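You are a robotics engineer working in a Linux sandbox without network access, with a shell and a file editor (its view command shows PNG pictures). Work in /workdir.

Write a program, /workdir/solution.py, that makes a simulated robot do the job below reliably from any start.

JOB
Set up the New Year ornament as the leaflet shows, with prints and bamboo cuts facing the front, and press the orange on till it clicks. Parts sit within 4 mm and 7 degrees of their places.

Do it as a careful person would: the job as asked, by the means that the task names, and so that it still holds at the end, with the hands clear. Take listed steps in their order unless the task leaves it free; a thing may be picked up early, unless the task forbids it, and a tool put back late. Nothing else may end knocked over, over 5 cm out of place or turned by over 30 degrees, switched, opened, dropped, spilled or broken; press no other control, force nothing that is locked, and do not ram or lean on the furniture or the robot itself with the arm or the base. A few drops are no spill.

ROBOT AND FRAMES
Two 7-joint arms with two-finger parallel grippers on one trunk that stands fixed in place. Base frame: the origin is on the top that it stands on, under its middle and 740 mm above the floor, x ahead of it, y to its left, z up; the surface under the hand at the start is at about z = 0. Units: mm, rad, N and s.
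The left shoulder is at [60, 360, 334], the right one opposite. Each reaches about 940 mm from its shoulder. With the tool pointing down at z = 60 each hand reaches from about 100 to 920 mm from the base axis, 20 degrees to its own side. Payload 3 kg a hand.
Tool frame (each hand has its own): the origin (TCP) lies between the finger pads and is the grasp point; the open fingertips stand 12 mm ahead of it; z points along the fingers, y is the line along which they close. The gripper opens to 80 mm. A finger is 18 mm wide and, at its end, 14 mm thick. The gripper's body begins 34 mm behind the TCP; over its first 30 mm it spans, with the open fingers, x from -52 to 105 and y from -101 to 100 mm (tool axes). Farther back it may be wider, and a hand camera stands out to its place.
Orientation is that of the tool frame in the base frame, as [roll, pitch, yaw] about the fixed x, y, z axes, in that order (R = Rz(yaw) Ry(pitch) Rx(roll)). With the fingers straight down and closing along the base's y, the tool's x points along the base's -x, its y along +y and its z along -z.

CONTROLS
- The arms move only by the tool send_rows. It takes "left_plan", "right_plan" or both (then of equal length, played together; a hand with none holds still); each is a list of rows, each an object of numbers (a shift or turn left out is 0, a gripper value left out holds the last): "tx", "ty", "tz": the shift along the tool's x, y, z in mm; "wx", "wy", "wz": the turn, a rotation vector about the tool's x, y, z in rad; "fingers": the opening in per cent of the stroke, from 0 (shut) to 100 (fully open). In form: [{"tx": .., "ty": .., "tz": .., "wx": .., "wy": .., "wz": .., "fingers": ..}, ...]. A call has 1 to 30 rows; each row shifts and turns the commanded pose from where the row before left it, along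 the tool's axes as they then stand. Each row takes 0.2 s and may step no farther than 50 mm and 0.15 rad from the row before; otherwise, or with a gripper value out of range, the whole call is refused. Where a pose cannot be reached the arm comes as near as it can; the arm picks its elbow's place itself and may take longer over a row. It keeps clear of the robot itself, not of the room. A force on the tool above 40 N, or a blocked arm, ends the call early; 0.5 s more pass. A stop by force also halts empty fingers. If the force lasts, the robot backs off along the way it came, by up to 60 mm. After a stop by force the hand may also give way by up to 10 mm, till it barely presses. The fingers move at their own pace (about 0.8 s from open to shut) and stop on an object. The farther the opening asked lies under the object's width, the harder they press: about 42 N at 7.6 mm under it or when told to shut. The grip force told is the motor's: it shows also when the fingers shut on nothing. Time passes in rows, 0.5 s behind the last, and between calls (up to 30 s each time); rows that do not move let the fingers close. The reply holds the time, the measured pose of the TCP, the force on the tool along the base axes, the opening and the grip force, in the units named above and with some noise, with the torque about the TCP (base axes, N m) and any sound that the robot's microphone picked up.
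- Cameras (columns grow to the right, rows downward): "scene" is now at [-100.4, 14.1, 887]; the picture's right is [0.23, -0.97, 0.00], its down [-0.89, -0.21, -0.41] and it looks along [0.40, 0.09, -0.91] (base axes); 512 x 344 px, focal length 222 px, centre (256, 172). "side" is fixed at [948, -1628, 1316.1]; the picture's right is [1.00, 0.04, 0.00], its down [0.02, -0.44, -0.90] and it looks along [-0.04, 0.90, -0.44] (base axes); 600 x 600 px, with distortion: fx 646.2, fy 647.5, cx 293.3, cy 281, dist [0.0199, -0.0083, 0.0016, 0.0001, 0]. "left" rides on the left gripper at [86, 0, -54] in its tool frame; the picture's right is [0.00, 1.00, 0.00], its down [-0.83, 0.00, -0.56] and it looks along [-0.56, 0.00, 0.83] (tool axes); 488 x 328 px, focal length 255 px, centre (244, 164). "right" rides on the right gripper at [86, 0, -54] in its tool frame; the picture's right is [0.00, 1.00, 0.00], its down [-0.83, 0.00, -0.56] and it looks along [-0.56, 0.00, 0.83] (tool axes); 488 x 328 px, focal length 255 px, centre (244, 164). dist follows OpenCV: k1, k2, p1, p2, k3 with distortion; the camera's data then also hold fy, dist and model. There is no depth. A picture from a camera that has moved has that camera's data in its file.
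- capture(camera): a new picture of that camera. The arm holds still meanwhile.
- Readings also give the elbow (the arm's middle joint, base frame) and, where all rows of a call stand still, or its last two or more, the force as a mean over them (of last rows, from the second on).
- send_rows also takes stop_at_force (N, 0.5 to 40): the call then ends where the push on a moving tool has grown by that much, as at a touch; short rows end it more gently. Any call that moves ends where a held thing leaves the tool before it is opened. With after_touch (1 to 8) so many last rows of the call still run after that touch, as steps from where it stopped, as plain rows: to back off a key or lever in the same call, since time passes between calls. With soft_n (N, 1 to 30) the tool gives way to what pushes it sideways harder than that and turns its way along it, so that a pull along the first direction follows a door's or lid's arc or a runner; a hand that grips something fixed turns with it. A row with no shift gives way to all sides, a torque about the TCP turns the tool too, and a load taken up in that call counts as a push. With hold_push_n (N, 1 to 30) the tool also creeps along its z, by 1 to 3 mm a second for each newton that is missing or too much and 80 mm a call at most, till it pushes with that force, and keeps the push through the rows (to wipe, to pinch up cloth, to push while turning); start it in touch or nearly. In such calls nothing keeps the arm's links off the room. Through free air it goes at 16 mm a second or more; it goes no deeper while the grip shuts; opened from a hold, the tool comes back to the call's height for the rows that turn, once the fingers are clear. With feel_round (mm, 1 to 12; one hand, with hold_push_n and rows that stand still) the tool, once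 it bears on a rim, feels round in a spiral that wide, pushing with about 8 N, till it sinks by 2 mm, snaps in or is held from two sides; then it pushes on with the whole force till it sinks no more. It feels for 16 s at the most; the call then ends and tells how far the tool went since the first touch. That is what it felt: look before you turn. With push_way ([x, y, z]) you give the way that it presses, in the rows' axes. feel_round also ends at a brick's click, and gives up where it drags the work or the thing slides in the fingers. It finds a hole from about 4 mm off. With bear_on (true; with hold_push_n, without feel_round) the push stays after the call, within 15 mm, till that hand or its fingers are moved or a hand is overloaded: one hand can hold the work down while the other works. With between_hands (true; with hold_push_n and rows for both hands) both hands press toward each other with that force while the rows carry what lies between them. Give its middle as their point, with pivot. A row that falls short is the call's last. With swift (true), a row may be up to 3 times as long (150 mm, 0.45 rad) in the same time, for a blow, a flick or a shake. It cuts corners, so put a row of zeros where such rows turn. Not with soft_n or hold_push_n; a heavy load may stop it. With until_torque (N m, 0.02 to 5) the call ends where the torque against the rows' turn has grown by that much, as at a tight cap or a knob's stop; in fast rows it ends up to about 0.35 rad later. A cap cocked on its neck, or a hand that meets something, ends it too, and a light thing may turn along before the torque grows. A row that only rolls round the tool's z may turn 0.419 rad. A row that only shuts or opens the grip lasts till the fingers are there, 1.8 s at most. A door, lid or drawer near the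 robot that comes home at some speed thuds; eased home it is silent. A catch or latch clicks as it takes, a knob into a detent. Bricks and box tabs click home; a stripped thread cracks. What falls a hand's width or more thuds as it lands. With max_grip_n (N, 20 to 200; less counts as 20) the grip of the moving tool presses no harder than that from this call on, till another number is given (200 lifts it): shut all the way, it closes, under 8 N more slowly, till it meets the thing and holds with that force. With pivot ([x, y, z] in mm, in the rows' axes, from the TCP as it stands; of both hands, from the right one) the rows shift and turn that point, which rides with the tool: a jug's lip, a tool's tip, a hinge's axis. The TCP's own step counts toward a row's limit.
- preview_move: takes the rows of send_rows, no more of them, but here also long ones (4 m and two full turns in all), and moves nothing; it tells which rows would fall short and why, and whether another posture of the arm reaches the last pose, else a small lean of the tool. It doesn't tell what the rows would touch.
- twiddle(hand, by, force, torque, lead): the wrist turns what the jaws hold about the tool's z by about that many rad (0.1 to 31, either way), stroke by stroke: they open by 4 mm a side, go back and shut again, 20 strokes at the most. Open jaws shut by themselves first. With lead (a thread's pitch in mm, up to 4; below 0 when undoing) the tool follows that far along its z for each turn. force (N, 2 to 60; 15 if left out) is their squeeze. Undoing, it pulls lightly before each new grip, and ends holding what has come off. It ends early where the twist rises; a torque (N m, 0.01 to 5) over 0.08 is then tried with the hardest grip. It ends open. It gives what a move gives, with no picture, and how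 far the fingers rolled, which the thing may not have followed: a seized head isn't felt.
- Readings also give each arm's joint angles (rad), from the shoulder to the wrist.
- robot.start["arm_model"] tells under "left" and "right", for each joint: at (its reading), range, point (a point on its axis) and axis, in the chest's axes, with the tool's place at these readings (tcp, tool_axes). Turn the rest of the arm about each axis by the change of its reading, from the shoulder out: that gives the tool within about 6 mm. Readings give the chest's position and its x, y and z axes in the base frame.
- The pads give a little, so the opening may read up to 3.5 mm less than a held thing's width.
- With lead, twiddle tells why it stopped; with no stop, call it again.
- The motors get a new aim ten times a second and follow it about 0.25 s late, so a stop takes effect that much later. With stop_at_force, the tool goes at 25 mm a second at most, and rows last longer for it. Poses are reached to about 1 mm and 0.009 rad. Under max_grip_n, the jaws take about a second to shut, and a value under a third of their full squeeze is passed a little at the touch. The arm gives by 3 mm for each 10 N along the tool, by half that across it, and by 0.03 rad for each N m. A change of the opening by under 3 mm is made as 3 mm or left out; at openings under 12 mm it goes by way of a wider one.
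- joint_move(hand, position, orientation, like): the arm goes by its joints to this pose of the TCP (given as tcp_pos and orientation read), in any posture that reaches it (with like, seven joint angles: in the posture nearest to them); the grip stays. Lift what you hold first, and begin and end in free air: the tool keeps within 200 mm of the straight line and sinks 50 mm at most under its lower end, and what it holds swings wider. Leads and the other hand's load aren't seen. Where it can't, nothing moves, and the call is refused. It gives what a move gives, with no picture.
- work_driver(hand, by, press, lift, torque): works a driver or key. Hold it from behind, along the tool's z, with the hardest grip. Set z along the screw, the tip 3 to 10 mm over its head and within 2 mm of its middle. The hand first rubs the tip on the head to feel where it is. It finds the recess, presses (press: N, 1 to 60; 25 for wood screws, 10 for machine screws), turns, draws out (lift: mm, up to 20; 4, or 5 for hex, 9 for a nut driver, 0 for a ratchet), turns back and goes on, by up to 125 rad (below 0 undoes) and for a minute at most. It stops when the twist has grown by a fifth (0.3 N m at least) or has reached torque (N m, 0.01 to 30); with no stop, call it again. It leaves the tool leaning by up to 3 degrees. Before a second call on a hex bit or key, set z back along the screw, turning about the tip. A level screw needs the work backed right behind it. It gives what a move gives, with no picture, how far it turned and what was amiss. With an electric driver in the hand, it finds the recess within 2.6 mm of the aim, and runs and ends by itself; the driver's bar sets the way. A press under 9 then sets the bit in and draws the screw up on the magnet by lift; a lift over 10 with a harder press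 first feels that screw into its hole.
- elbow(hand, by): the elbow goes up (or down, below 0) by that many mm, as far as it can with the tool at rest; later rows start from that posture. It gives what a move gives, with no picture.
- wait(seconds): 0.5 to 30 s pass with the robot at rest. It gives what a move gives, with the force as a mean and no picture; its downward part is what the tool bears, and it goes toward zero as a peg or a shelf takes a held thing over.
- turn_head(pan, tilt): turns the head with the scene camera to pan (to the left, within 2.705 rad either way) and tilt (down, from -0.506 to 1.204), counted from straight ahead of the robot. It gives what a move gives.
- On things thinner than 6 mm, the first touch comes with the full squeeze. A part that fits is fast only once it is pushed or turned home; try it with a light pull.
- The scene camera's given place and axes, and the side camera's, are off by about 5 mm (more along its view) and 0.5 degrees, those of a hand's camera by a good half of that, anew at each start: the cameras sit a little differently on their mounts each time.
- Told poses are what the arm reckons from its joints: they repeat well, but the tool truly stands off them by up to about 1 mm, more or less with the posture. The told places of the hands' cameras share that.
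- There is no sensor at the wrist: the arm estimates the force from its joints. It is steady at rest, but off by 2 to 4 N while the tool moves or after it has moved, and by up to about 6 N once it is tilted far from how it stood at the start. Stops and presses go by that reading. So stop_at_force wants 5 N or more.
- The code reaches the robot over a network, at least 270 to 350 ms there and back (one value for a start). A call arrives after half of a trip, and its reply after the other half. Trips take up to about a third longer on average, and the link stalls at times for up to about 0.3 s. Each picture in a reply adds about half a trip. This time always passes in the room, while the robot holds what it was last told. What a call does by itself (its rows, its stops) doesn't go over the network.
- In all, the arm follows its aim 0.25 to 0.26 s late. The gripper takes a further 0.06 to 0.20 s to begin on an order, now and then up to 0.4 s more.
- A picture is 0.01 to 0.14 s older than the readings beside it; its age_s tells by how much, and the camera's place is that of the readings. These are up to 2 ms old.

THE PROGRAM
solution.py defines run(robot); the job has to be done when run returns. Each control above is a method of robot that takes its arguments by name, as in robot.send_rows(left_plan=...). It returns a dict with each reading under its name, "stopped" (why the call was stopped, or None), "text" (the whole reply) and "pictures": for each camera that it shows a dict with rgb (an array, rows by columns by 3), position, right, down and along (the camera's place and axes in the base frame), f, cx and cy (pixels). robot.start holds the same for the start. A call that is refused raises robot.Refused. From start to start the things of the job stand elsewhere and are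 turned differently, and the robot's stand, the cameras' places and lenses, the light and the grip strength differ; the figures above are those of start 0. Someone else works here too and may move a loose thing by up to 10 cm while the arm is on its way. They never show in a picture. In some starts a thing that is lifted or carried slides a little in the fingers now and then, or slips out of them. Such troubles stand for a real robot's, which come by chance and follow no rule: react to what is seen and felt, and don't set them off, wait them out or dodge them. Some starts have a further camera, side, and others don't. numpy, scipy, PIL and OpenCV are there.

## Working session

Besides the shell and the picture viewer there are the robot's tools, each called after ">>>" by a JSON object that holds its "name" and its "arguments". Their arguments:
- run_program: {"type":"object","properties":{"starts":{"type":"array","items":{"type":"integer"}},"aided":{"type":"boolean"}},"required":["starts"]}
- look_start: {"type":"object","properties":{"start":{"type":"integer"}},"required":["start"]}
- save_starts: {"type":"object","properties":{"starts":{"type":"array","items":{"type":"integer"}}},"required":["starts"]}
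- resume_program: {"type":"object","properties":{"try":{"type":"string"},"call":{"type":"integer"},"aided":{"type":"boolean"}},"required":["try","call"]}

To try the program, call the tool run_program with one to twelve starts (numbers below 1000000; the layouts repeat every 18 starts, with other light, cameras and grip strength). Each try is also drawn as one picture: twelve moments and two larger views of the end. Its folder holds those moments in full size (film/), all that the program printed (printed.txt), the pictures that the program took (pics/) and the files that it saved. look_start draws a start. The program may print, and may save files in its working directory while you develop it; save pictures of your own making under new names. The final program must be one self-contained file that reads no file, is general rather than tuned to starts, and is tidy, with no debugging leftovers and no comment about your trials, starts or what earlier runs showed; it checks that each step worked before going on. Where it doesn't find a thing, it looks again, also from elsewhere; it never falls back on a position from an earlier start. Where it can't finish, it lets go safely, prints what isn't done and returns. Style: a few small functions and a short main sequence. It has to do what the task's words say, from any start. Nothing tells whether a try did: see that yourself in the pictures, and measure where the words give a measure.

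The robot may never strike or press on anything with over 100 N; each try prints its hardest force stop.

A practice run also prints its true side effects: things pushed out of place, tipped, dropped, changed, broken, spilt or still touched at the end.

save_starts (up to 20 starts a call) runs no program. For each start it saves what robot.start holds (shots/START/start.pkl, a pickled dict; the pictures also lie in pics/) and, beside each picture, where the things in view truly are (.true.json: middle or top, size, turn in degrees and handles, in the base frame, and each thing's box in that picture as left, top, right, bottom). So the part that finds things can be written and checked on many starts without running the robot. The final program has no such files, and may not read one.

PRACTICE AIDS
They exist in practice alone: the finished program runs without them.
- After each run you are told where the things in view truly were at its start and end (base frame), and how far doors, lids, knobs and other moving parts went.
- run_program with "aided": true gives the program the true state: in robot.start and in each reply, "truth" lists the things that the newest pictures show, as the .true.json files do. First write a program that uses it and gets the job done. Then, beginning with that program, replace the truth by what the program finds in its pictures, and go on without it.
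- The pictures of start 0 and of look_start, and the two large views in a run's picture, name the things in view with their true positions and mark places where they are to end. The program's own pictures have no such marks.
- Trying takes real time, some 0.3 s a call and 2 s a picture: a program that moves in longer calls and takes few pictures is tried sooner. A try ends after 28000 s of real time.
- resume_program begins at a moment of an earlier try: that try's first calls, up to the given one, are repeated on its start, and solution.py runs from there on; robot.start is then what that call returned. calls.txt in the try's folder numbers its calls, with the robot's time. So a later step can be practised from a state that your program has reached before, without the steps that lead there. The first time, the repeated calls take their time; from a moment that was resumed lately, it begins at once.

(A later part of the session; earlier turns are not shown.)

```bash
cd /workdir && ls && wc -l src/*.py && diff -r src old/src_047 | head -400
```

```text
__pycache__
_joined.py
a.txt
b.txt
build.py
c0.log
c1.log
calib.py
cand_scre.pkl
cand_tray.pkl
cands0.pkl
cands1.pkl
cases.py
crop.py
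cs.py
dev_drop0.py
dev_log.py
dev_probe.py
dev_probe2.py
dev_resume.py
dev_resume2.py
dev_slip.py
dev_survey.py
devlib.py
dims.py
e1.py
e2.py
e3.py
e4.py
e5.py
e6.py
e7.py
e8.py
ed.py
kin.py
lay.py
layouts.pkl
leaf.npy
leafviews.pkl
lg.py
lib.py
log.txt
m1.py
m2.py
measure.py
mkres.py
mkresume.py
mont.py
mounts.pkl
o1.txt
o161.txt
o2.txt
o3.txt
o32.txt
o4.txt
o5.txt
o60_far_foot.pkl
o60_far_smal.pkl
o60_near_foot.pkl
o60_near_smal.pkl
o63.pkl
old
ortho.py
pics
plaq.npy
plaq.pkl
pv.py
r1.py
r2.py
r3.py
r4.py
refine.py
routes
rp.py
runs
shots
show.py
show2.py
sm.py
solution.py
src
start0
stats.py
t1.py
t10.py
t100.py
t101.py
t102.py
t103.py
t104.py
t105.py
t106.py
t107.py
t108.py
t11.py
t110.py
t111.py
t112.py
t113.py
t114.py
t115.py
t116.py
t117.py
t118.py
t119.py
t12.py
t120.py
t121.py
t122.py
t123.py
t124.py
t125.py
t126.py
t127.py
t128.py
t129.py
t13.py
t130.py
t131.py
t132.py
t133.py
t134.py
t135.py
t136.py
t137.py
t138.py
t139.py
t14.py
t140.py
t15.py
t150.py
t151.py
t152.py
t153.py
t154.py
t155.py
t16.py
t160.py
t161.py
t162.py
t163.py
t164.py
t165.py
t166.py
t167.py
t17.py
t18.py
t19.py
t2.py
t20.py
t21.py
t3.py
t30.py
t31.py
t32.py
t33.py
t34.py
t35.py
t36.py
t37.py
t38.py
t39.py
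t4.py
t40.py
t41.py
t42.py
t43.py
t44.py
t45.py
t46.py
t47.py
t48.py
t49.py
t5.py
t50.py
t51.py
t52.py
t53.py
t54.py
t55.py
t56.py
t57.py
t58.py
t59.py
t6.py
t60.py
t61.py
t62.py
t63.py
t64.py
t65.py
t66.py
t67.py
t68.py
t69.py
t7.py
t70.py
t71.py
t72.py
t73.py
t74.py
t75.py
t76.py
t77.py
t78.py
t79.py
t8.py
t80.py
t81.py
t82.py
t83.py
t84.py
t9.py
t90.py
t91.py
t92.py
t93.py
t94.py
t95.py
t96.py
t97.py
t98.py
t99.py
   102 src/a_base.py
   125 src/b_shape.py
   199 src/c_parts.py
   238 src/d_vision.py
   102 src/e_arm.py
   318 src/f_motion.py
   339 src/g_find.py
   192 src/h_grasp.py
   249 src/i_job.py
   240 src/j_main.py
  2104 total
diff -r src/c_parts.py old/src_047/c_parts.py
3c3
< PAD, BIRCH, CARD = (55, 55, 55), (215, 199, 160), (160, 162, 155)
---
> PAD, BIRCH = (55, 55, 55), (215, 199, 160)
92c92
<     [((0, 0, 27.5), 45.6, ACROSS + ALONG, 0), ((-80, -52, 29), 12, ACROSS, 60), ((-80, -52, 29), 33, ALONG, 60)])
---
>     [((0, 0, 27.5), 45.6, ACROSS + ALONG, 0)])
106,111c106
<     [block(215, 152, -11, 6, LEAN @ flat(0, 150)), block(132, 152, -60, 6, LEAN @ flat(0, 150)),
<      block(132, 60, 0, 170, flat(0, 45)), block(211, 97, 0, 3)], yaws=range(-135, -40, 10))
< EASEL = Kind('easel', [
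<     slab(rect(210, 95), 0, 3, CARD),
<     *[slab(np.array([[-90, 3], [87, 3], [20, 205]]), x - 2, x + 2, CARD, at=flat(yaw=np.pi / 2) @ UPRIGHT)
<       for x in (-126, 126)]], [])
---
>     [block(215, 152, -60, 6, LEAN @ flat(0, 150)), block(215, 60, 0, 170, flat(0, 45))], yaws=range(-135, -40, 10))
diff -r src/f_motion.py old/src_047/f_motion.py
18c18
<         self.side, self.slip, self.load, self.span, self.way_out = side, Node(), None, 0, []
---
>         self.side, self.slip, self.load, self.span = side, Node(), None, 0
242,243d241
<         if arm.way_out:
<             self.slide(arm, arm.way_out.pop(), step=7)
diff -r src/g_find.py old/src_047/g_find.py
156,157c156
<         nooks = apply(cell.leaflet.T, grid((-175, 175), [10], [0]))
<         spots = [near, *sorted([*spots, *nooks], key=lambda spot: norm(spot - near))]
---
>         spots = [near, *sorted(spots, key=lambda spot: norm(spot - near))]
333c332
<     things += [cell.leaflet, Thing(EASEL, parent=cell.leaflet)]
---
>     things.append(cell.leaflet)
diff -r src/h_grasp.py old/src_047/h_grasp.py
27,28c27,28
< def hand_room(tools, widths, spares, blocks, lead):
<     """For each tool pose the opening that leaves the most room on the way to it, and that room."""
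---
> def hand_room(tools, widths, spares, blocks):
>     """For each tool pose the opening that leaves the most room on the way down to it, and that room."""
30,31c30
<     ways = np.concatenate([HEIGHTS @ tools @ flat(z=-lead), tools @ flat(z=-np.arange(0, lead, 20)[:, None])])
<     rooms = np.tile(clearance(carried(ways, HAND_BODY), blocks, far=12).min(0), (len(spares), 1))
---
>     rooms = np.tile(clearance(carried(HEIGHTS @ tools, HAND_BODY), blocks, far=12).min(0), (len(spares), 1))
34c33
<         fingers = finger_balls(ways[:, free], opening[free])
---
>         fingers = finger_balls(HEIGHTS @ tools[free], opening[free])
45,49c44,47
< def postures_over(cell, arm, tools, lift, slack, lead):
<     """For each tool pose the best posture in free air from which to go down to it, and its cost."""
<     height = np.maximum(headroom(cell, tools @ flat(z=-lead), arm.rough_hand()), lift)
<     above = flat(z=np.minimum([height, height + 30 * (not slack)], 500)) @ tools @ flat(z=-lead)
<     Q = arm.postures(np.array([tools, *above]))
---
> def postures_over(cell, arm, tools, lift, slack):
>     """For each tool pose the best posture in free air from which to go straight down to it, and its cost."""
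>     height = np.maximum(headroom(cell, tools, arm.rough_hand()), lift)
>     Q = arm.postures(flat(z=np.minimum([0 * height, height, height + 30 * (not slack)], 500)) @ tools)
65c63
<     They come from at least `lift` higher up and go the last `lead` along the fingers; `slack` eases the margins."""
---
>     They come from at least `lift` higher up; `slack` eases the arms' margins."""
67,68c65,66
<     def __init__(self, cell, arms, tools, widths, spares, blocks, lift=0, slack=0, lead=0):
<         self.lead, tilt = lead, np.arccos(np.clip(-tools[:, 2, 2], -1, 1))
---
>     def __init__(self, cell, arms, tools, widths, spares, blocks, lift=0, slack=0):
>         tilt = np.arccos(np.clip(-tools[:, 2, 2], -1, 1))
71c69
<             self.opening[steep], room[steep] = hand_room(tools[steep], widths[steep], spares, blocks, lead)
---
>             self.opening[steep], room[steep] = hand_room(tools[steep], widths[steep], spares, blocks)
75c73
<             self.q[k, free], cost = postures_over(cell, arm, tools[free], lift, slack, lead)
---
>             self.q[k, free], cost = postures_over(cell, arm, tools[free], lift, slack)
92,98c90,94
<     """Where nothing else will do, the hand goes very near the robot's body, or comes in aslant to a loose part."""
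<     (holds, widths, *_), blocks = grasps(thing.kind, not thing.standing()), cell.blocks() + MAST
<     slacks = [0] if any(arm.balked for arm in cell.arms) else [0, 4, 8, 12]
<     leads = [] if thing.parent or thing.kind is BOARD else [60, 110]
<     for slack, lead in [(slack, 0) for slack in slacks] + [(4, lead) for lead in leads]:
<         ways = Approaches(cell, cell.arms, thing.world() @ holds, widths, SPARE_TO_TAKE, blocks, 0, slack, lead)
<         if ways.cost.min() < np.inf:
---
>     """Where nothing else will do, the hand goes as near to the robot's body as the robot lets it."""
>     holds, widths, *_ = grasps(thing.kind, not thing.standing())
>     for slack in (0, 4, 8, 12):
>         ways = Approaches(cell, cell.arms, thing.world() @ holds, widths, SPARE_TO_TAKE, cell.blocks() + MAST, 0, slack)
>         if ways.cost.min() < np.inf or any(arm.balked for arm in cell.arms):
diff -r src/i_job.py old/src_047/i_job.py
35c35
<     arm, thing, lead, shots = pick.arm, pick.thing, pick.taking.lead, []
---
>     arm, thing, shots = pick.arm, pick.thing, []
41,42c41
<     tool, top = thing.world() @ pick.hold, apply(thing.world(), thing.shape.corners)[:, 2].max()
<     short = -lead * tool[:3, 2] if lead else (top + 25 - tool[2, 3]) * Z
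---
>     above = apply(thing.world(), thing.shape.corners)[:, 2].max() + 25 - (thing.world() @ pick.hold)[2, 3]
45c44
<     for share in (1, 0, None):
---
>     for height in (above, 0, None):
49c48
<         faint = share != 0 or thing.kind is PLAQUE or arm.dazzled() and thing.kind in (LARGE, SMALL)
---
>         faint = height != 0 or thing.kind is PLAQUE or arm.dazzled() and thing.kind in (LARGE, SMALL)
54,56c53,54
<         if share is not None:
<             arm.way_out = [arm.aim] if lead and not share else []
<             cell.reach(arm, flat(*short * share) @ thing.world() @ pick.hold, suspect=thing, stop_at_force=BUMP)
---
>         if height is not None:
>             cell.reach(arm, flat(z=height) @ thing.world() @ pick.hold, suspect=thing, stop_at_force=BUMP)
91c89
<     if lying and not arm.way_out:
---
>     if lying:
diff -r src/j_main.py old/src_047/j_main.py
71c71
<     """Stands a loose part on a free spot. Where the hands have no room, it is pushed out, or what is near it goes."""
---
>     """Stands a loose part on a free spot. Where the hands have no room for it, it is pushed out or a neighbour goes."""
77,78d76
<     elif shift := next(shifts_away(cell, thing), None):
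<         slide_board(cell, *shift)
164c162
<         met = [thing for thing in cell.things if board not in thing.chain() and nears(swept, thing.blocks())]
---
>         met = [thing for thing in cell.things if thing is not board and nears(swept, thing.blocks())]
176,186d173
< def shifts_away(cell, thing):
<     """Picks and poses for sliding the board, with all that is on it, away from a part that lies close by."""
<     board, spot = cell.board, balls(0, [thing.centre()])
<     blocks = [b for part in cell.things if board in part.chain() for b in part.blocks()]
<     room = clearance(spot, blocks, -np.inf, 100)
<     for T, met in board_shifts(cell)[:100] if room < 60 and spot[0, 2] < 28 else ():
<         if not met and clearance(carried(board.T @ inv(T), spot), blocks, -np.inf, 100) > room + 30:
<             if (pick := Pick(cell, board, T)).cost < np.inf and fewest_ways(cell, T) > 2:
<                 yield pick, T
< 
< 
188c175
<     """Slides the board by its boss or, where the foot is on that, by the plaque's slot."""
---
>     """Slides the empty board by its boss."""
197d183
<     find_again(cell, board)
```

```bash
cd /workdir && cat src/h_grasp.py src/i_job.py
```

```text
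# ---------------------------------------------------------------- choosing a grasp

DOWN = np.diag([-1.0, 1.0, -1.0, 1.0])
SPARE_TO_TAKE = 9, 14, 22  # by how much the jaws may stand wider than the part
NEARLY_SHUT = 14
HEIGHTS = flat(z=np.array([0, 7, 15, 25, 40, 60, 90, 130])[:, None])
SIGHT = balls(2, np.linspace((80, 0, -49), (30, 0, -12), 14))  # from a hand's camera towards its fingers


@functools.cache
def grasps(kind, lying):
    """Tool poses in a thing's frame, widths, dislikes, and families: grasps that only its symmetry tells apart.

    A thing that lies is best taken so that it can be set upright; if need be, with the tips or by its ends."""
    jaws = [(flat(*point, heading * DEG), width, dislike, (k, heading % (kind.period or 1)))
            for k, (point, width, headings, dislike) in enumerate(kind.holds) for heading in headings]
    jaws += [(flat(*kind.shape.middle) @ UPRIGHT @ flat(yaw=heading * DEG), 2 * kind.shape.middle[2], 90, (-1, heading))
             for heading in ACROSS if lying and kind in (FOOT, TUB, BARREL)]
    rows = [(T @ pose(turn=(0, pitch * DEG, 0)) @ DOWN @ flat(z=-back), width,
             dislike + back ** 2 / 16 + lying * T[2, 2] * max(abs(pitch - 10) - 40, 0) / 2, (*family, pitch, back))
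            for T, width, dislike, family in jaws
            for pitch in range(-170, 190, 10) for back in range(0, 1 + 16 * lying, 4)]
    holds, widths, dislikes, families = map(np.array, zip(*rows))
    return holds, widths, dislikes, np.unique(families, axis=0, return_inverse=True)[1].ravel()


def hand_room(tools, widths, spares, blocks, lead):
    """For each tool pose the opening that leaves the most room on the way to it, and that room."""
    openings = np.clip(np.add.outer(spares, widths), NEARLY_SHUT, 80)
    ways = np.concatenate([HEIGHTS @ tools @ flat(z=-lead), tools @ flat(z=-np.arange(0, lead, 20)[:, None])])
    rooms = np.tile(clearance(carried(ways, HAND_BODY), blocks, far=12).min(0), (len(spares), 1))
    free = rooms[0] > -2
    for room, opening in zip(rooms, openings if free.any() else ()):
        fingers = finger_balls(ways[:, free], opening[free])
        room[free] = np.minimum(room[free], clearance(fingers, blocks, far=12).min(0))
    best = (rooms + openings / 100).argmax(0), np.arange(len(tools))
    return openings[best], rooms[best]


def swing_cost(a, b):
    """The dislike for carrying a part between two postures."""
    return 0.3 * dot((a - b) * JOINT_WEIGHTS, (a - b) * JOINT_WEIGHTS)


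def postures_over(cell, arm, tools, lift, slack, lead):
    """For each tool pose the best posture in free air from which to go down to it, and its cost."""
    height = np.maximum(headroom(cell, tools @ flat(z=-lead), arm.rough_hand()), lift)
    above = flat(z=np.minimum([height, height + 30 * (not slack)], 500)) @ tools @ flat(z=-lead)
    Q = arm.postures(np.array([tools, *above]))
    cost = arm.strain(Q).max(0) + norm(Q[2] - Q[0]) / 2 + bool(arm.load) * swing_cost(arm.q, Q[1])
    cost = np.nan_to_num(cost, nan=np.inf)
    few = np.argsort(cost, 1)[:, slice(30) if slack else slice(0, 21, 3)]
    Q, cost = np.nan_to_num(np.take_along_axis(Q[:2], few[None, ..., None], 2)), np.take_along_axis(cost, few, 1)
    low, parked = arm.rough_balls(Q[0]), cell.other(arm).rough_balls(PARKED)
    room = np.minimum.reduce([clearance(low[..., 5:16, :], cell.blocks(), 40) - 10, cell.robot_room(low, parked),
                              cell.room(arm, Q[1], parked)])
    cost = np.where(room > -slack, cost + 3 * np.exp(-np.maximum(room, -slack) / 10) + arm.balking(Q[0]), np.inf)
    best = np.arange(len(tools)), cost.argmin(1)
    return Q[1][best], cost[best]


class Approaches:
    """Ways for the hands to come down to each of some tool poses, with their openings, postures and costs.

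    They come from at least `lift` higher up and go the last `lead` along the fingers; `slack` eases the margins."""

    def __init__(self, cell, arms, tools, widths, spares, blocks, lift=0, slack=0, lead=0):
        self.lead, tilt = lead, np.arccos(np.clip(-tools[:, 2, 2], -1, 1))
        steep, room, self.opening = tilt < 65 * DEG, np.full(len(tools), -np.inf), np.zeros(len(tools))
        if steep.any():
            self.opening[steep], room[steep] = hand_room(tools[steep], widths[steep], spares, blocks, lead)
        free = room > (-0.7 if arms[0].load else 0.8)
        self.q, self.cost = np.zeros((len(arms), len(tools), 7)), np.full((len(arms), len(tools)), np.inf)
        for k, arm in enumerate(arms if free.any() else ()):
            self.q[k, free], cost = postures_over(cell, arm, tools[free], lift, slack, lead)
            blind = clearance(carried(HEIGHTS[1] @ tools[free], SIGHT), blocks) < 0
            cost += 4 * blind + 6 * arm.dazzled()
            self.cost[k, free] = cost + 8 * np.exp(-room[free] / 3) + 2 * tilt[free] ** 2


def blocks_with(cell, thing, T):
    """What is in the way once the thing stands at this pose."""
    return cell.blocks([thing]) + Thing(thing.kind, T).blocks()


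def spare_to_leave(thing):
    """By how much the jaws may open to let go. Within the tray's rim they would wedge if they opened too far."""
    return (4, 7, 11) if thing.kind is LARGE else (7, 11)


def ways_to_take(cell, thing):
    """Where nothing else will do, the hand goes very near the robot's body, or comes in aslant to a loose part."""
    (holds, widths, *_), blocks = grasps(thing.kind, not thing.standing()), cell.blocks() + MAST
    slacks = [0] if any(arm.balked for arm in cell.arms) else [0, 4, 8, 12]
    leads = [] if thing.parent or thing.kind is BOARD else [60, 110]
    for slack, lead in [(slack, 0) for slack in slacks] + [(4, lead) for lead in leads]:
        ways = Approaches(cell, cell.arms, thing.world() @ holds, widths, SPARE_TO_TAKE, blocks, 0, slack, lead)
        if ways.cost.min() < np.inf:
            break
    return ways


def ways_to_leave(cell, thing, goal, slacks=(0, 4)):
    holds, widths, *_ = grasps(thing.kind, not thing.standing())
    blocks, lift = blocks_with(cell, thing, goal), headroom(cell, goal[None], bulk(thing)) * (thing.kind is not BOARD)
    for slack in slacks:
        ways = Approaches(cell, cell.arms, goal @ holds, widths, spare_to_leave(thing), blocks, lift, slack)
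        if ways.cost.min() < np.inf:
            break
    return ways


class Pick:
    """The best grasp that serves both to take a thing and to set it at a goal; its cost is infinite if none does."""

    def __init__(self, cell, thing, goal=None):
        holds, widths, dislikes, family = grasps(thing.kind, not thing.standing())
        self.thing, self.taking = thing, ways_to_take(cell, thing)
        costs = self.taking.cost + dislikes
        if goal is not None:
            leaving = self.leaving = ways_to_leave(cell, thing, goal)
            for a, k in np.argwhere(costs < np.inf):
                alike = a, family == family[k]
                costs[a, k] += (leaving.cost[alike] + swing_cost(self.taking.q[a, k], leaving.q[alike])).min()
        a, k = np.unravel_index(costs.argmin(), costs.shape)
        self.arm, self.q, self.cost = cell.arms[a], self.taking.q[a, k], costs[a, k]
        self.hold, self.width, self.opening = holds[k], widths[k], self.taking.opening[k]


def shoves(cell, thing):
    """Ways to push a part with the fingertips to where it has more room: cost, arm, posture, first and last pose."""
    dots, blocks = apply(thing.T, thing.shape.dots[:200]), cell.blocks([thing]) + MAST
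    spare, heading, pitch = grid((13, 25), range(0, 360, 30), (-40, -30, -15, 0, 30, 45, 60)).T
    leaning = frame(spin(Y, pitch * DEG), 0 * Z) @ DOWN @ flat(z=-8)
    tips = flat(-spare, 0, dots[:, 2].min() + 13, heading * DEG) @ leaning
    for lane in flat(*thing.centre()[:2], 0, np.arange(0, 360, 20) * DEG):
        way = flat(*np.outer(lane[:3, 0], range(0, 75, 5)))
        room = clearance(carried(way, balls(0, dots)), blocks + cell.body, -np.inf, 90)
        if room.min() > min(room[0] - 1, 2) and room[-1] > room[0] + 5:
            along, aside, _ = apply(inv(lane), dots).T
            first = lane @ flat(along[abs(aside) < 20].min()) @ tips
            coming, going = (Approaches(cell, cell.arms, tools, 0 * spare, [NEARLY_SHUT], in_way, slack=12)
                             for tools, in_way in ((first, blocks + thing.blocks()), (way[-1] @ first, blocks)))
            for a, k in np.argwhere(coming.cost + going.cost < np.inf):
                cost = coming.cost[a, k] + going.cost[a, k] - room[-1] / 5
                yield cost, cell.arms[a], coming.q[a, k], first[k], way[-1] @ first[k]


def ways_to_place(cell, arm, poses):
    """Ways to set the held thing at each of these poses, which differ only in where it faces."""
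    return Approaches(cell, [arm], poses @ inv(arm.load.T), np.full(len(poses), arm.span), spare_to_leave(arm.load),
                      blocks_with(cell, arm.load, poses[0]), slack=4.5)


def plan_place(cell, arm, goal):
    """The posture over the goal and the opening to let go with. A thing that is alike all round is turned to suit."""
    thing = arm.load
    turns = flat(yaw=np.arange(0, 360, thing.kind.period or 10) * DEG)
    ways = ways_to_place(cell, arm, goal @ turns)
    cost = ways.cost[0]
    if cost.min() == np.inf:
        raise NoWay(f'the hand has no room to set the {thing.name} there')
    thing.T = thing.T @ inv(turns[cost.argmin()])
    return ways.q[0, cost.argmin()], ways.opening[cost.argmin()]


def free_spots(cell):
    """Roomy spots on the table, the best first, each as poses that face all ways."""
    spots = grid(range(200, 601, 40), range(-520, 521, 40), [0])
    room = clearance(balls(0, spots + 12 * Z)[:, None], cell.blocks() + cell.body, -np.inf, 130)
    worth, fit_for_use = room - norm(spots - [380, 0, 0]) / 12, (room > 65) & on_table(cell.table + [0, 0, 70], spots)
    spots = peaks(flat(*spots[fit_for_use].T), worth[fit_for_use], 14, 90, np.pi)
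    return spots[:, None] @ flat(yaw=np.arange(0, 360, 30) * DEG)


def stopover(cell, thing, *ways):
    """A pose on a free spot where the thing can be handled with a good grasp of each of these ways."""
    (holds, widths, *_), options = grasps(thing.kind, not thing.standing()), []
    for poses in free_spots(cell):
        cost = 0
        for way in ways:
            good = np.argsort(way.cost.min(0) + 99 * (holds[:, 2, 2] > -np.cos(65 * DEG)))[:16]
            there = Approaches(cell, cell.arms, (poses[:, None] @ holds[good]).reshape(-1, 4, 4),
                               np.tile(widths[good], len(poses)), SPARE_TO_TAKE, cell.blocks([thing]))
            costs = there.cost.reshape(2, len(poses), -1) + way.cost[:, None, good]
            cost = cost + (costs.min((0, 2)) if thing.kind.period else np.full(len(poses), costs.min()))
        options += [(cost.min(), poses[cost.argmin()])] * int(cost.min() < np.inf)
        if len(options) == 3:
            break
    if not options:
        raise NoWay(f'there is no free spot for the {thing.name}')
    return min(options, key=lambda option: option[0])[1]
# ---------------------------------------------------------------- taking and setting a part

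FAST, SLID = np.array([[0.3, 0.4, 0.3, DEG, 0.3 * DEG, DEG], [4, 0.4, 4, DEG, 5 * DEG, DEG]])  # play in the fingers
NUDGES = [(0, 0), (0, 0), (1.3, 0.4), (-1.3, -0.4), (-0.4, 1.3), (0.4, -1.3), (2.6, 0), (-2.6, 0)]


class Seat:
    """A part's place on its base; `depth` is how far it sinks into or onto what holds it there."""

    def __init__(self, thing, base, place, depth):
        self.thing, self.base, self.place, self.depth, self.tries = thing, base, place, depth, 0

    def goal(self):
        front = self.base if self.base.kind.period else self.base.chain()[0]
        return flat(*self.base.world()[:3, 3], yaw_of(front.world())) @ self.place

    def miss(self):
        """How far the part is beside and above its place, and by how many degrees it is tilted and turned."""
        T, period = inv(self.goal()) @ self.thing.world(), self.thing.kind.period * DEG
        turn = abs((yaw_of(T) + period / 2) % period - period / 2) if period else 0
        return np.array([norm(T[:2, 3]), T[2, 3], np.arccos(min(T[2, 2], 1)) / DEG, turn / DEG])

    def taken(self, above=2.5):
        return (abs(self.miss()) < (3, above, 5.5, 5)).all()

    def accept(self):
        """Takes the part as resting on its base, whatever height and slight tilt the pictures gave."""
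        T = self.thing.world()
        axes = T[:3, :3] if self.thing.kind in SLOTS else spin(Z, yaw_of(T))
        self.thing.attach(self.thing.parent, frame(axes, [*T[:2, 3], self.goal()[2, 3]]))


def seize(cell, pick, force):
    """Brings the hand down to a thing, as its camera guides it, and shuts the fingers."""
    arm, thing, lead, shots = pick.arm, pick.thing, pick.taking.lead, []
    if pick.cost == np.inf:
        raise NoWay(f'no hand has room to take the {thing.name}')
    cell.make_way(arm)
    cell.travel(arm, pick.q)
    cell.grip(arm, pick.opening)
    tool, top = thing.world() @ pick.hold, apply(thing.world(), thing.shape.corners)[:, 2].max()
    short = -lead * tool[:3, 2] if lead else (top + 25 - tool[2, 3]) * Z
    on_its_own = leeway(2, 3, 0.7, 0.1) if thing.standing() else leeway(2, 8, tilt=2)
    play = leeway(1, 1, 0.5, 0.5) if thing.parent else on_its_own
    for share in (1, 0, None):
        shots += cell.shoot(arm)
        fit(shots, [thing], cell.things, {thing: play})
        LOG('take', cell, thing, shots[-1:])
        faint = share != 0 or thing.kind is PLAQUE or arm.dazzled() and thing.kind in (LARGE, SMALL)
        if seen(cell, shots[-1:], thing) < (-0.1 if faint else 0.3):
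            raise Lost(thing)
        if thing.parent and shifted(cell, shots, thing.chain()[0]):
            raise Lost(thing)
        if share is not None:
            arm.way_out = [arm.aim] if lead and not share else []
            cell.reach(arm, flat(*short * share) @ thing.world() @ pick.hold, suspect=thing, stop_at_force=BUMP)
    cell.grip(arm, 0, max_grip_n=force)
    LOG('gripped %s %.1f of %.1f pitch %.0f cost %.0f' % (arm.side, arm.width, pick.width, np.arcsin(pick.hold[2, 0]) / DEG, pick.cost), cell, thing, [])
    if not max((pick.width - 4.5) * thing.standing(), 0.35 * pick.width) < arm.width < pick.width + 3:
        cell.grip(arm, pick.opening)
        raise Lost(thing)


def along_pads(T):
    """What the shut fingers allow of a move in the tool's frame: they centre a part and square it up."""
    shift, turn = twist(T).reshape(2, 3)
    return pose(shift * (X + Z), turn * Y)


def draw_out(cell, arm):
    """Slides the held part, just off the ground, from under whatever would be in the way of lifting it."""
    spheres = np.vstack([carried(arm.load.world(), balls(0, arm.load.shape.dots[:300])),
                         carried(arm.tool, HAND_BODY), finger_balls(arm.tool, arm.width)])
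    distance, heading = grid((0, 12, 24, 36, 50, 70), range(0, 360, 20)).T
    share, height = np.r_[0.2, 0.4, 0.6, 0.8, [1] * 16], np.r_[[2] * 4, np.arange(2, 80, 5)]
    x, y = distance * np.cos(heading * DEG), distance * np.sin(heading * DEG)
    ways = flat(np.outer(x, share), np.outer(y, share), height)
    pinch = np.maximum(2 - clearance(carried(ways, spheres), cell.blocks(), -np.inf, 2), 0).sum(1)
    LOG('draw out %.0f, pinch %.1f -> %.1f' % (distance[np.argmin(pinch + distance / 15)], pinch[0], pinch[np.argmin(pinch + distance / 15)]), cell, None, None)
    cell.reach(arm, flat(z=2) @ arm.aim)
    cell.slide(arm, ways[np.argmin(pinch + distance / 15), 4] @ flat(z=-2) @ arm.aim, step=4, stop_at_force=TOUCH)


def take(cell, pick):
    """Picks a part up."""
    arm, thing = pick.arm, pick.thing
    seize(cell, pick, GRIP)
    lying = not thing.standing()
    thing.T = along_pads(inv(arm.tool) @ thing.world() @ pick.hold) @ inv(pick.hold)
    thing.parent, arm.slip.T, arm.load, arm.span = arm.slip, np.eye(4), thing, min(pick.width, arm.width + 4.5)
    if lying and not arm.way_out:
        draw_out(cell, arm)
    cell.rise(arm)


def shove(cell, thing, arm, q, first, last):
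    """Pushes a part along the ground with the fingertips."""
    cell.make_way(arm)
    cell.travel(arm, q)
    cell.grip(arm, NEARLY_SHUT)
    LOG('shove %s %s -> %s' % (arm.side, first[:3, 3], last[:3, 3]), cell, thing, [])
    cell.reach(arm, flat(z=40) @ first, stop_at_force=BUMP)
    cell.reach(arm, first, suspect=thing, stop_at_force=BUMP)
    thing.lost = True
    cell.slide(arm, last, step=3, stop_at_force=TOUCH)
    thing.T = flat(*(arm.tool - first)[:2, 3]) @ thing.T
    cell.slide(arm, flat(*unit((first - last)[:3, 3]) * 6) @ arm.aim)
    cell.rise(arm)
    find_again(cell, thing)


def slides(cell, shots, arm):
    """Guesses at how the load may have slid in the fingers. Some parts can roll, and no tilt shows on the orange."""
    thing, up = arm.load, arm.tool[2, :3] * (X + Z)
    tips, rolls = (0.1 if thing.kind is FRUIT else 1), (1 if thing.kind in (TRAY, BAMBOO) else 0.01)
    across, down, tilt, roll = grid(range(-10, 11), range(-8, 20), (-4, 0, 4), (-12, 0, 12)).T
    moves = frame(spin(Y, tilt * tips * DEG), np.outer(across, np.cross(Y, up)) - np.outer(down, up))
    poses = moves @ thing.T @ flat(yaw=roll * rolls * DEG)
    scores = sum(shot.edge_match(thing, cell.things, arm.slip.world() @ poses) for shot in shots)
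    loose = {arm.slip: SLID * [1, 1, 1, 1, tips, 1], thing: leeway(0.01, 5 * rolls, tilt=0.01)}
    return [(T, loose) for T in (thing.T, *peaks(poses, scores, 3, 3, np.pi))]


def watch(cell, arms, seat):
    """Measures the held part against its base. The hand's own camera cannot tell how a sheet has slid."""
    shots, thing, slip = cell.shoot(*arms), seat.thing, arms[0].slip
    slip.T = np.eye(4)
    guesses = slides(cell, shots, arms[0]) if arms[1:] or thing.kind not in SHEETS else []
    best_fit(cell, shots, thing, seat.base, [(thing.T, {slip: FAST}), *guesses])
    thing.T, slip.T = along_pads(slip.T) @ thing.T, slip.T @ inv(along_pads(slip.T))
    LOG('watch', cell, thing, shots, seat)
    return shots


def steer(arm, goal):
    """The tool pose that takes the load to the goal. A slight turn is left out, as it would be less exact."""
    now = arm.load.world()
    if apart(now, goal)[1] * max(arm.load.shape.radius, 50) < 0.7:
        return frame(arm.aim[:3, :3], arm.tool[:3, 3] + goal[:3, 3] - now[:3, 3])
    return arm.reckoned(goal @ inv(now) @ arm.stance.T)


def bring_watcher(cell, arm, seat):
    """Puts the other hand where it sees the part go in. Gives the arms whose cameras are of use."""
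    thing, goal = seat.thing, seat.goal()
    lower = arm.rough_balls(arm.nearest(arm.postures(goal @ inv(thing.T))))
    others = np.vstack([arm.rough_balls(arm.q), np.nan_to_num(lower)])
    own = unit((arm.tool @ arm.mount.T - arm.tool)[:3, 3] * [1, 1, 0])

    def dislike(towards):
        behind = towards @ goal[:3, 1]
        edge_on = np.exp(-(behind / 0.35) ** 2) * (thing.kind in SHEETS)
        return behind * (2 if thing.kind in (BAMBOO, BARREL, *SLOTS) else 0.5) + 3 * (towards @ own) ** 2 + 8 * edge_on
    watcher = cell.aim_camera([cell.other(arm)], goal[:3, 3] + (seat.depth + 8) * Z, (200, 240, 280, 340), (40, 50, 60),
                              dislike, seat.base.chain(), others)
    return [arm, watcher] if watcher else [arm]


def hover(cell, arm, seat):
    """Carries the part to above its place. Gives the arms that watch it, and the opening to let go with."""
    cell.make_way(arm)
    cell.travel(arm, plan_place(cell, arm, seat.goal())[0])
    shots = watch(cell, [arm], seat)
    if shifted(cell, shots, seat.base.chain()[0]):
        raise Lost(seat.base.chain()[0])
    q, opening = plan_place(cell, arm, seat.goal())
    cell.travel(arm, q)
    return bring_watcher(cell, arm, seat), opening


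def line_up(cell, arms, seat, height):
    """Brings the part exactly over its place, so much above what will take it."""
    for _ in range(3):
        cell.reach(arms[0], steer(arms[0], flat(z=seat.depth + height) @ seat.goal()), stop_at_force=BUMP)
        watch(cell, arms, seat)
        if (abs(seat.miss() - [0, seat.depth + height, 0, 0]) < np.array([1.3, 2, 1.5, 1.5]) * height / 4).all():
            return


def press(cell, arm):
    """Pushes down ever harder till it clicks. Gives whether it did."""
    for push in (20, 30, 30):
        if 'snap' not in cell.heard and 'click' not in cell.heard:
            cell.call('send_rows', **{f'{arm.side}_plan': [{}] * 12}, hold_push_n=push, max_grip_n=1.4 * push,
                      push_way=(-arm.tool[2, :3]).tolist())
            arm.aim = arm.tool
            LOG('pressed %s %s z %.1f' % (arm.force, cell.heard, arm.tool[2, 3]), cell, None, None)
    return 'snap' in cell.heard or 'click' in cell.heard


def insert(cell, arms, seat):
    """Lets the part sink into its place. Where it meets a rim, it is lifted and tried again a little aside.

    A part that hangs askew in the fingers sinks the last bit only once it is let go, so later tries ask for less."""
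    arm = arms[0]
    line_up(cell, arms, seat, 20)
    for attempt, nudge in enumerate(NUDGES):
        line_up(cell, arms, seat, 4)
        tool, cell.heard = steer(arm, seat.goal() @ flat(*nudge, 0.5)), ''
        cell.reach(arm, flat(z=seat.depth + 2.5) @ tool)
        cell.slide(arm, tool, step=1.3, stop_at_force=TOUCH)
        LOG('inserted %s' % arm.force, cell, seat.thing, [])
        watch(cell, arms, seat)
        if seat.thing.kind is not FRUIT and seat.taken(min(2.5 + 4 * attempt, 0.6 * seat.depth)):
            return
        if seat.thing.kind is FRUIT and seat.miss()[1] < 4.5 and press(cell, arm):
            return seat.thing.attach(arm.slip, seat.goal())
        cell.reach(arm, flat(z=max(seat.depth + 4 - seat.miss()[1], 3)) @ arm.aim, step=5)
    raise Trouble(f'the {seat.thing.name} does not go into its place')


def verify(cell, arms, seat):
    """Checks that a part stays in its place once it is let go. Only the barrel's front tells how it is turned."""
    shots, thing = cell.shoot(*arms), seat.thing
    sure = measure(cell, shots, thing) > 0.5
    if sure and thing.kind is BARREL:
        if shots := from_front(shots, thing) or from_front(front_view(cell, thing), thing):
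            sure = measure(cell, shots, thing) > 0.5 and settle(shots, thing, cell.things) > 0.5
    LOG('verify', cell, thing, shots, seat)
    if not (sure and seat.taken()):
        raise Lost(thing)
    seat.accept()


def put(cell, arm, seat):
    """Sets the held part in its place and lets go."""
    arms, opening = hover(cell, arm, seat)
    insert(cell, arms, seat)
    seat.thing.attach(seat.base)
    arm.load = None
    cell.grip(arm, opening)
    cell.rise(arm)
    verify(cell, arms, seat)


def set_down(cell, arm, T):
    """Lowers the held part till it touches the table, lets go, and looks where it has come to rest."""
    thing = arm.load
    cell.make_way(arm)
    q, opening = plan_place(cell, arm, T)
    cell.travel(arm, q)
    LOG('set down at %s tilt %.0f' % (T[:3, 3], np.arccos(T[2, 2]) / DEG), cell, thing, [])
    cell.reach(arm, flat(z=45) @ T @ inv(thing.T), stop_at_force=BUMP)
    cell.slide(arm, flat(z=-2) @ T @ inv(thing.T), step=1.3, stop_at_force=TOUCH)
    thing.attach(None)
    arm.load, thing.lost = None, True
    cell.grip(arm, opening)
    cell.rise(arm)
    find_again(cell, thing)
```

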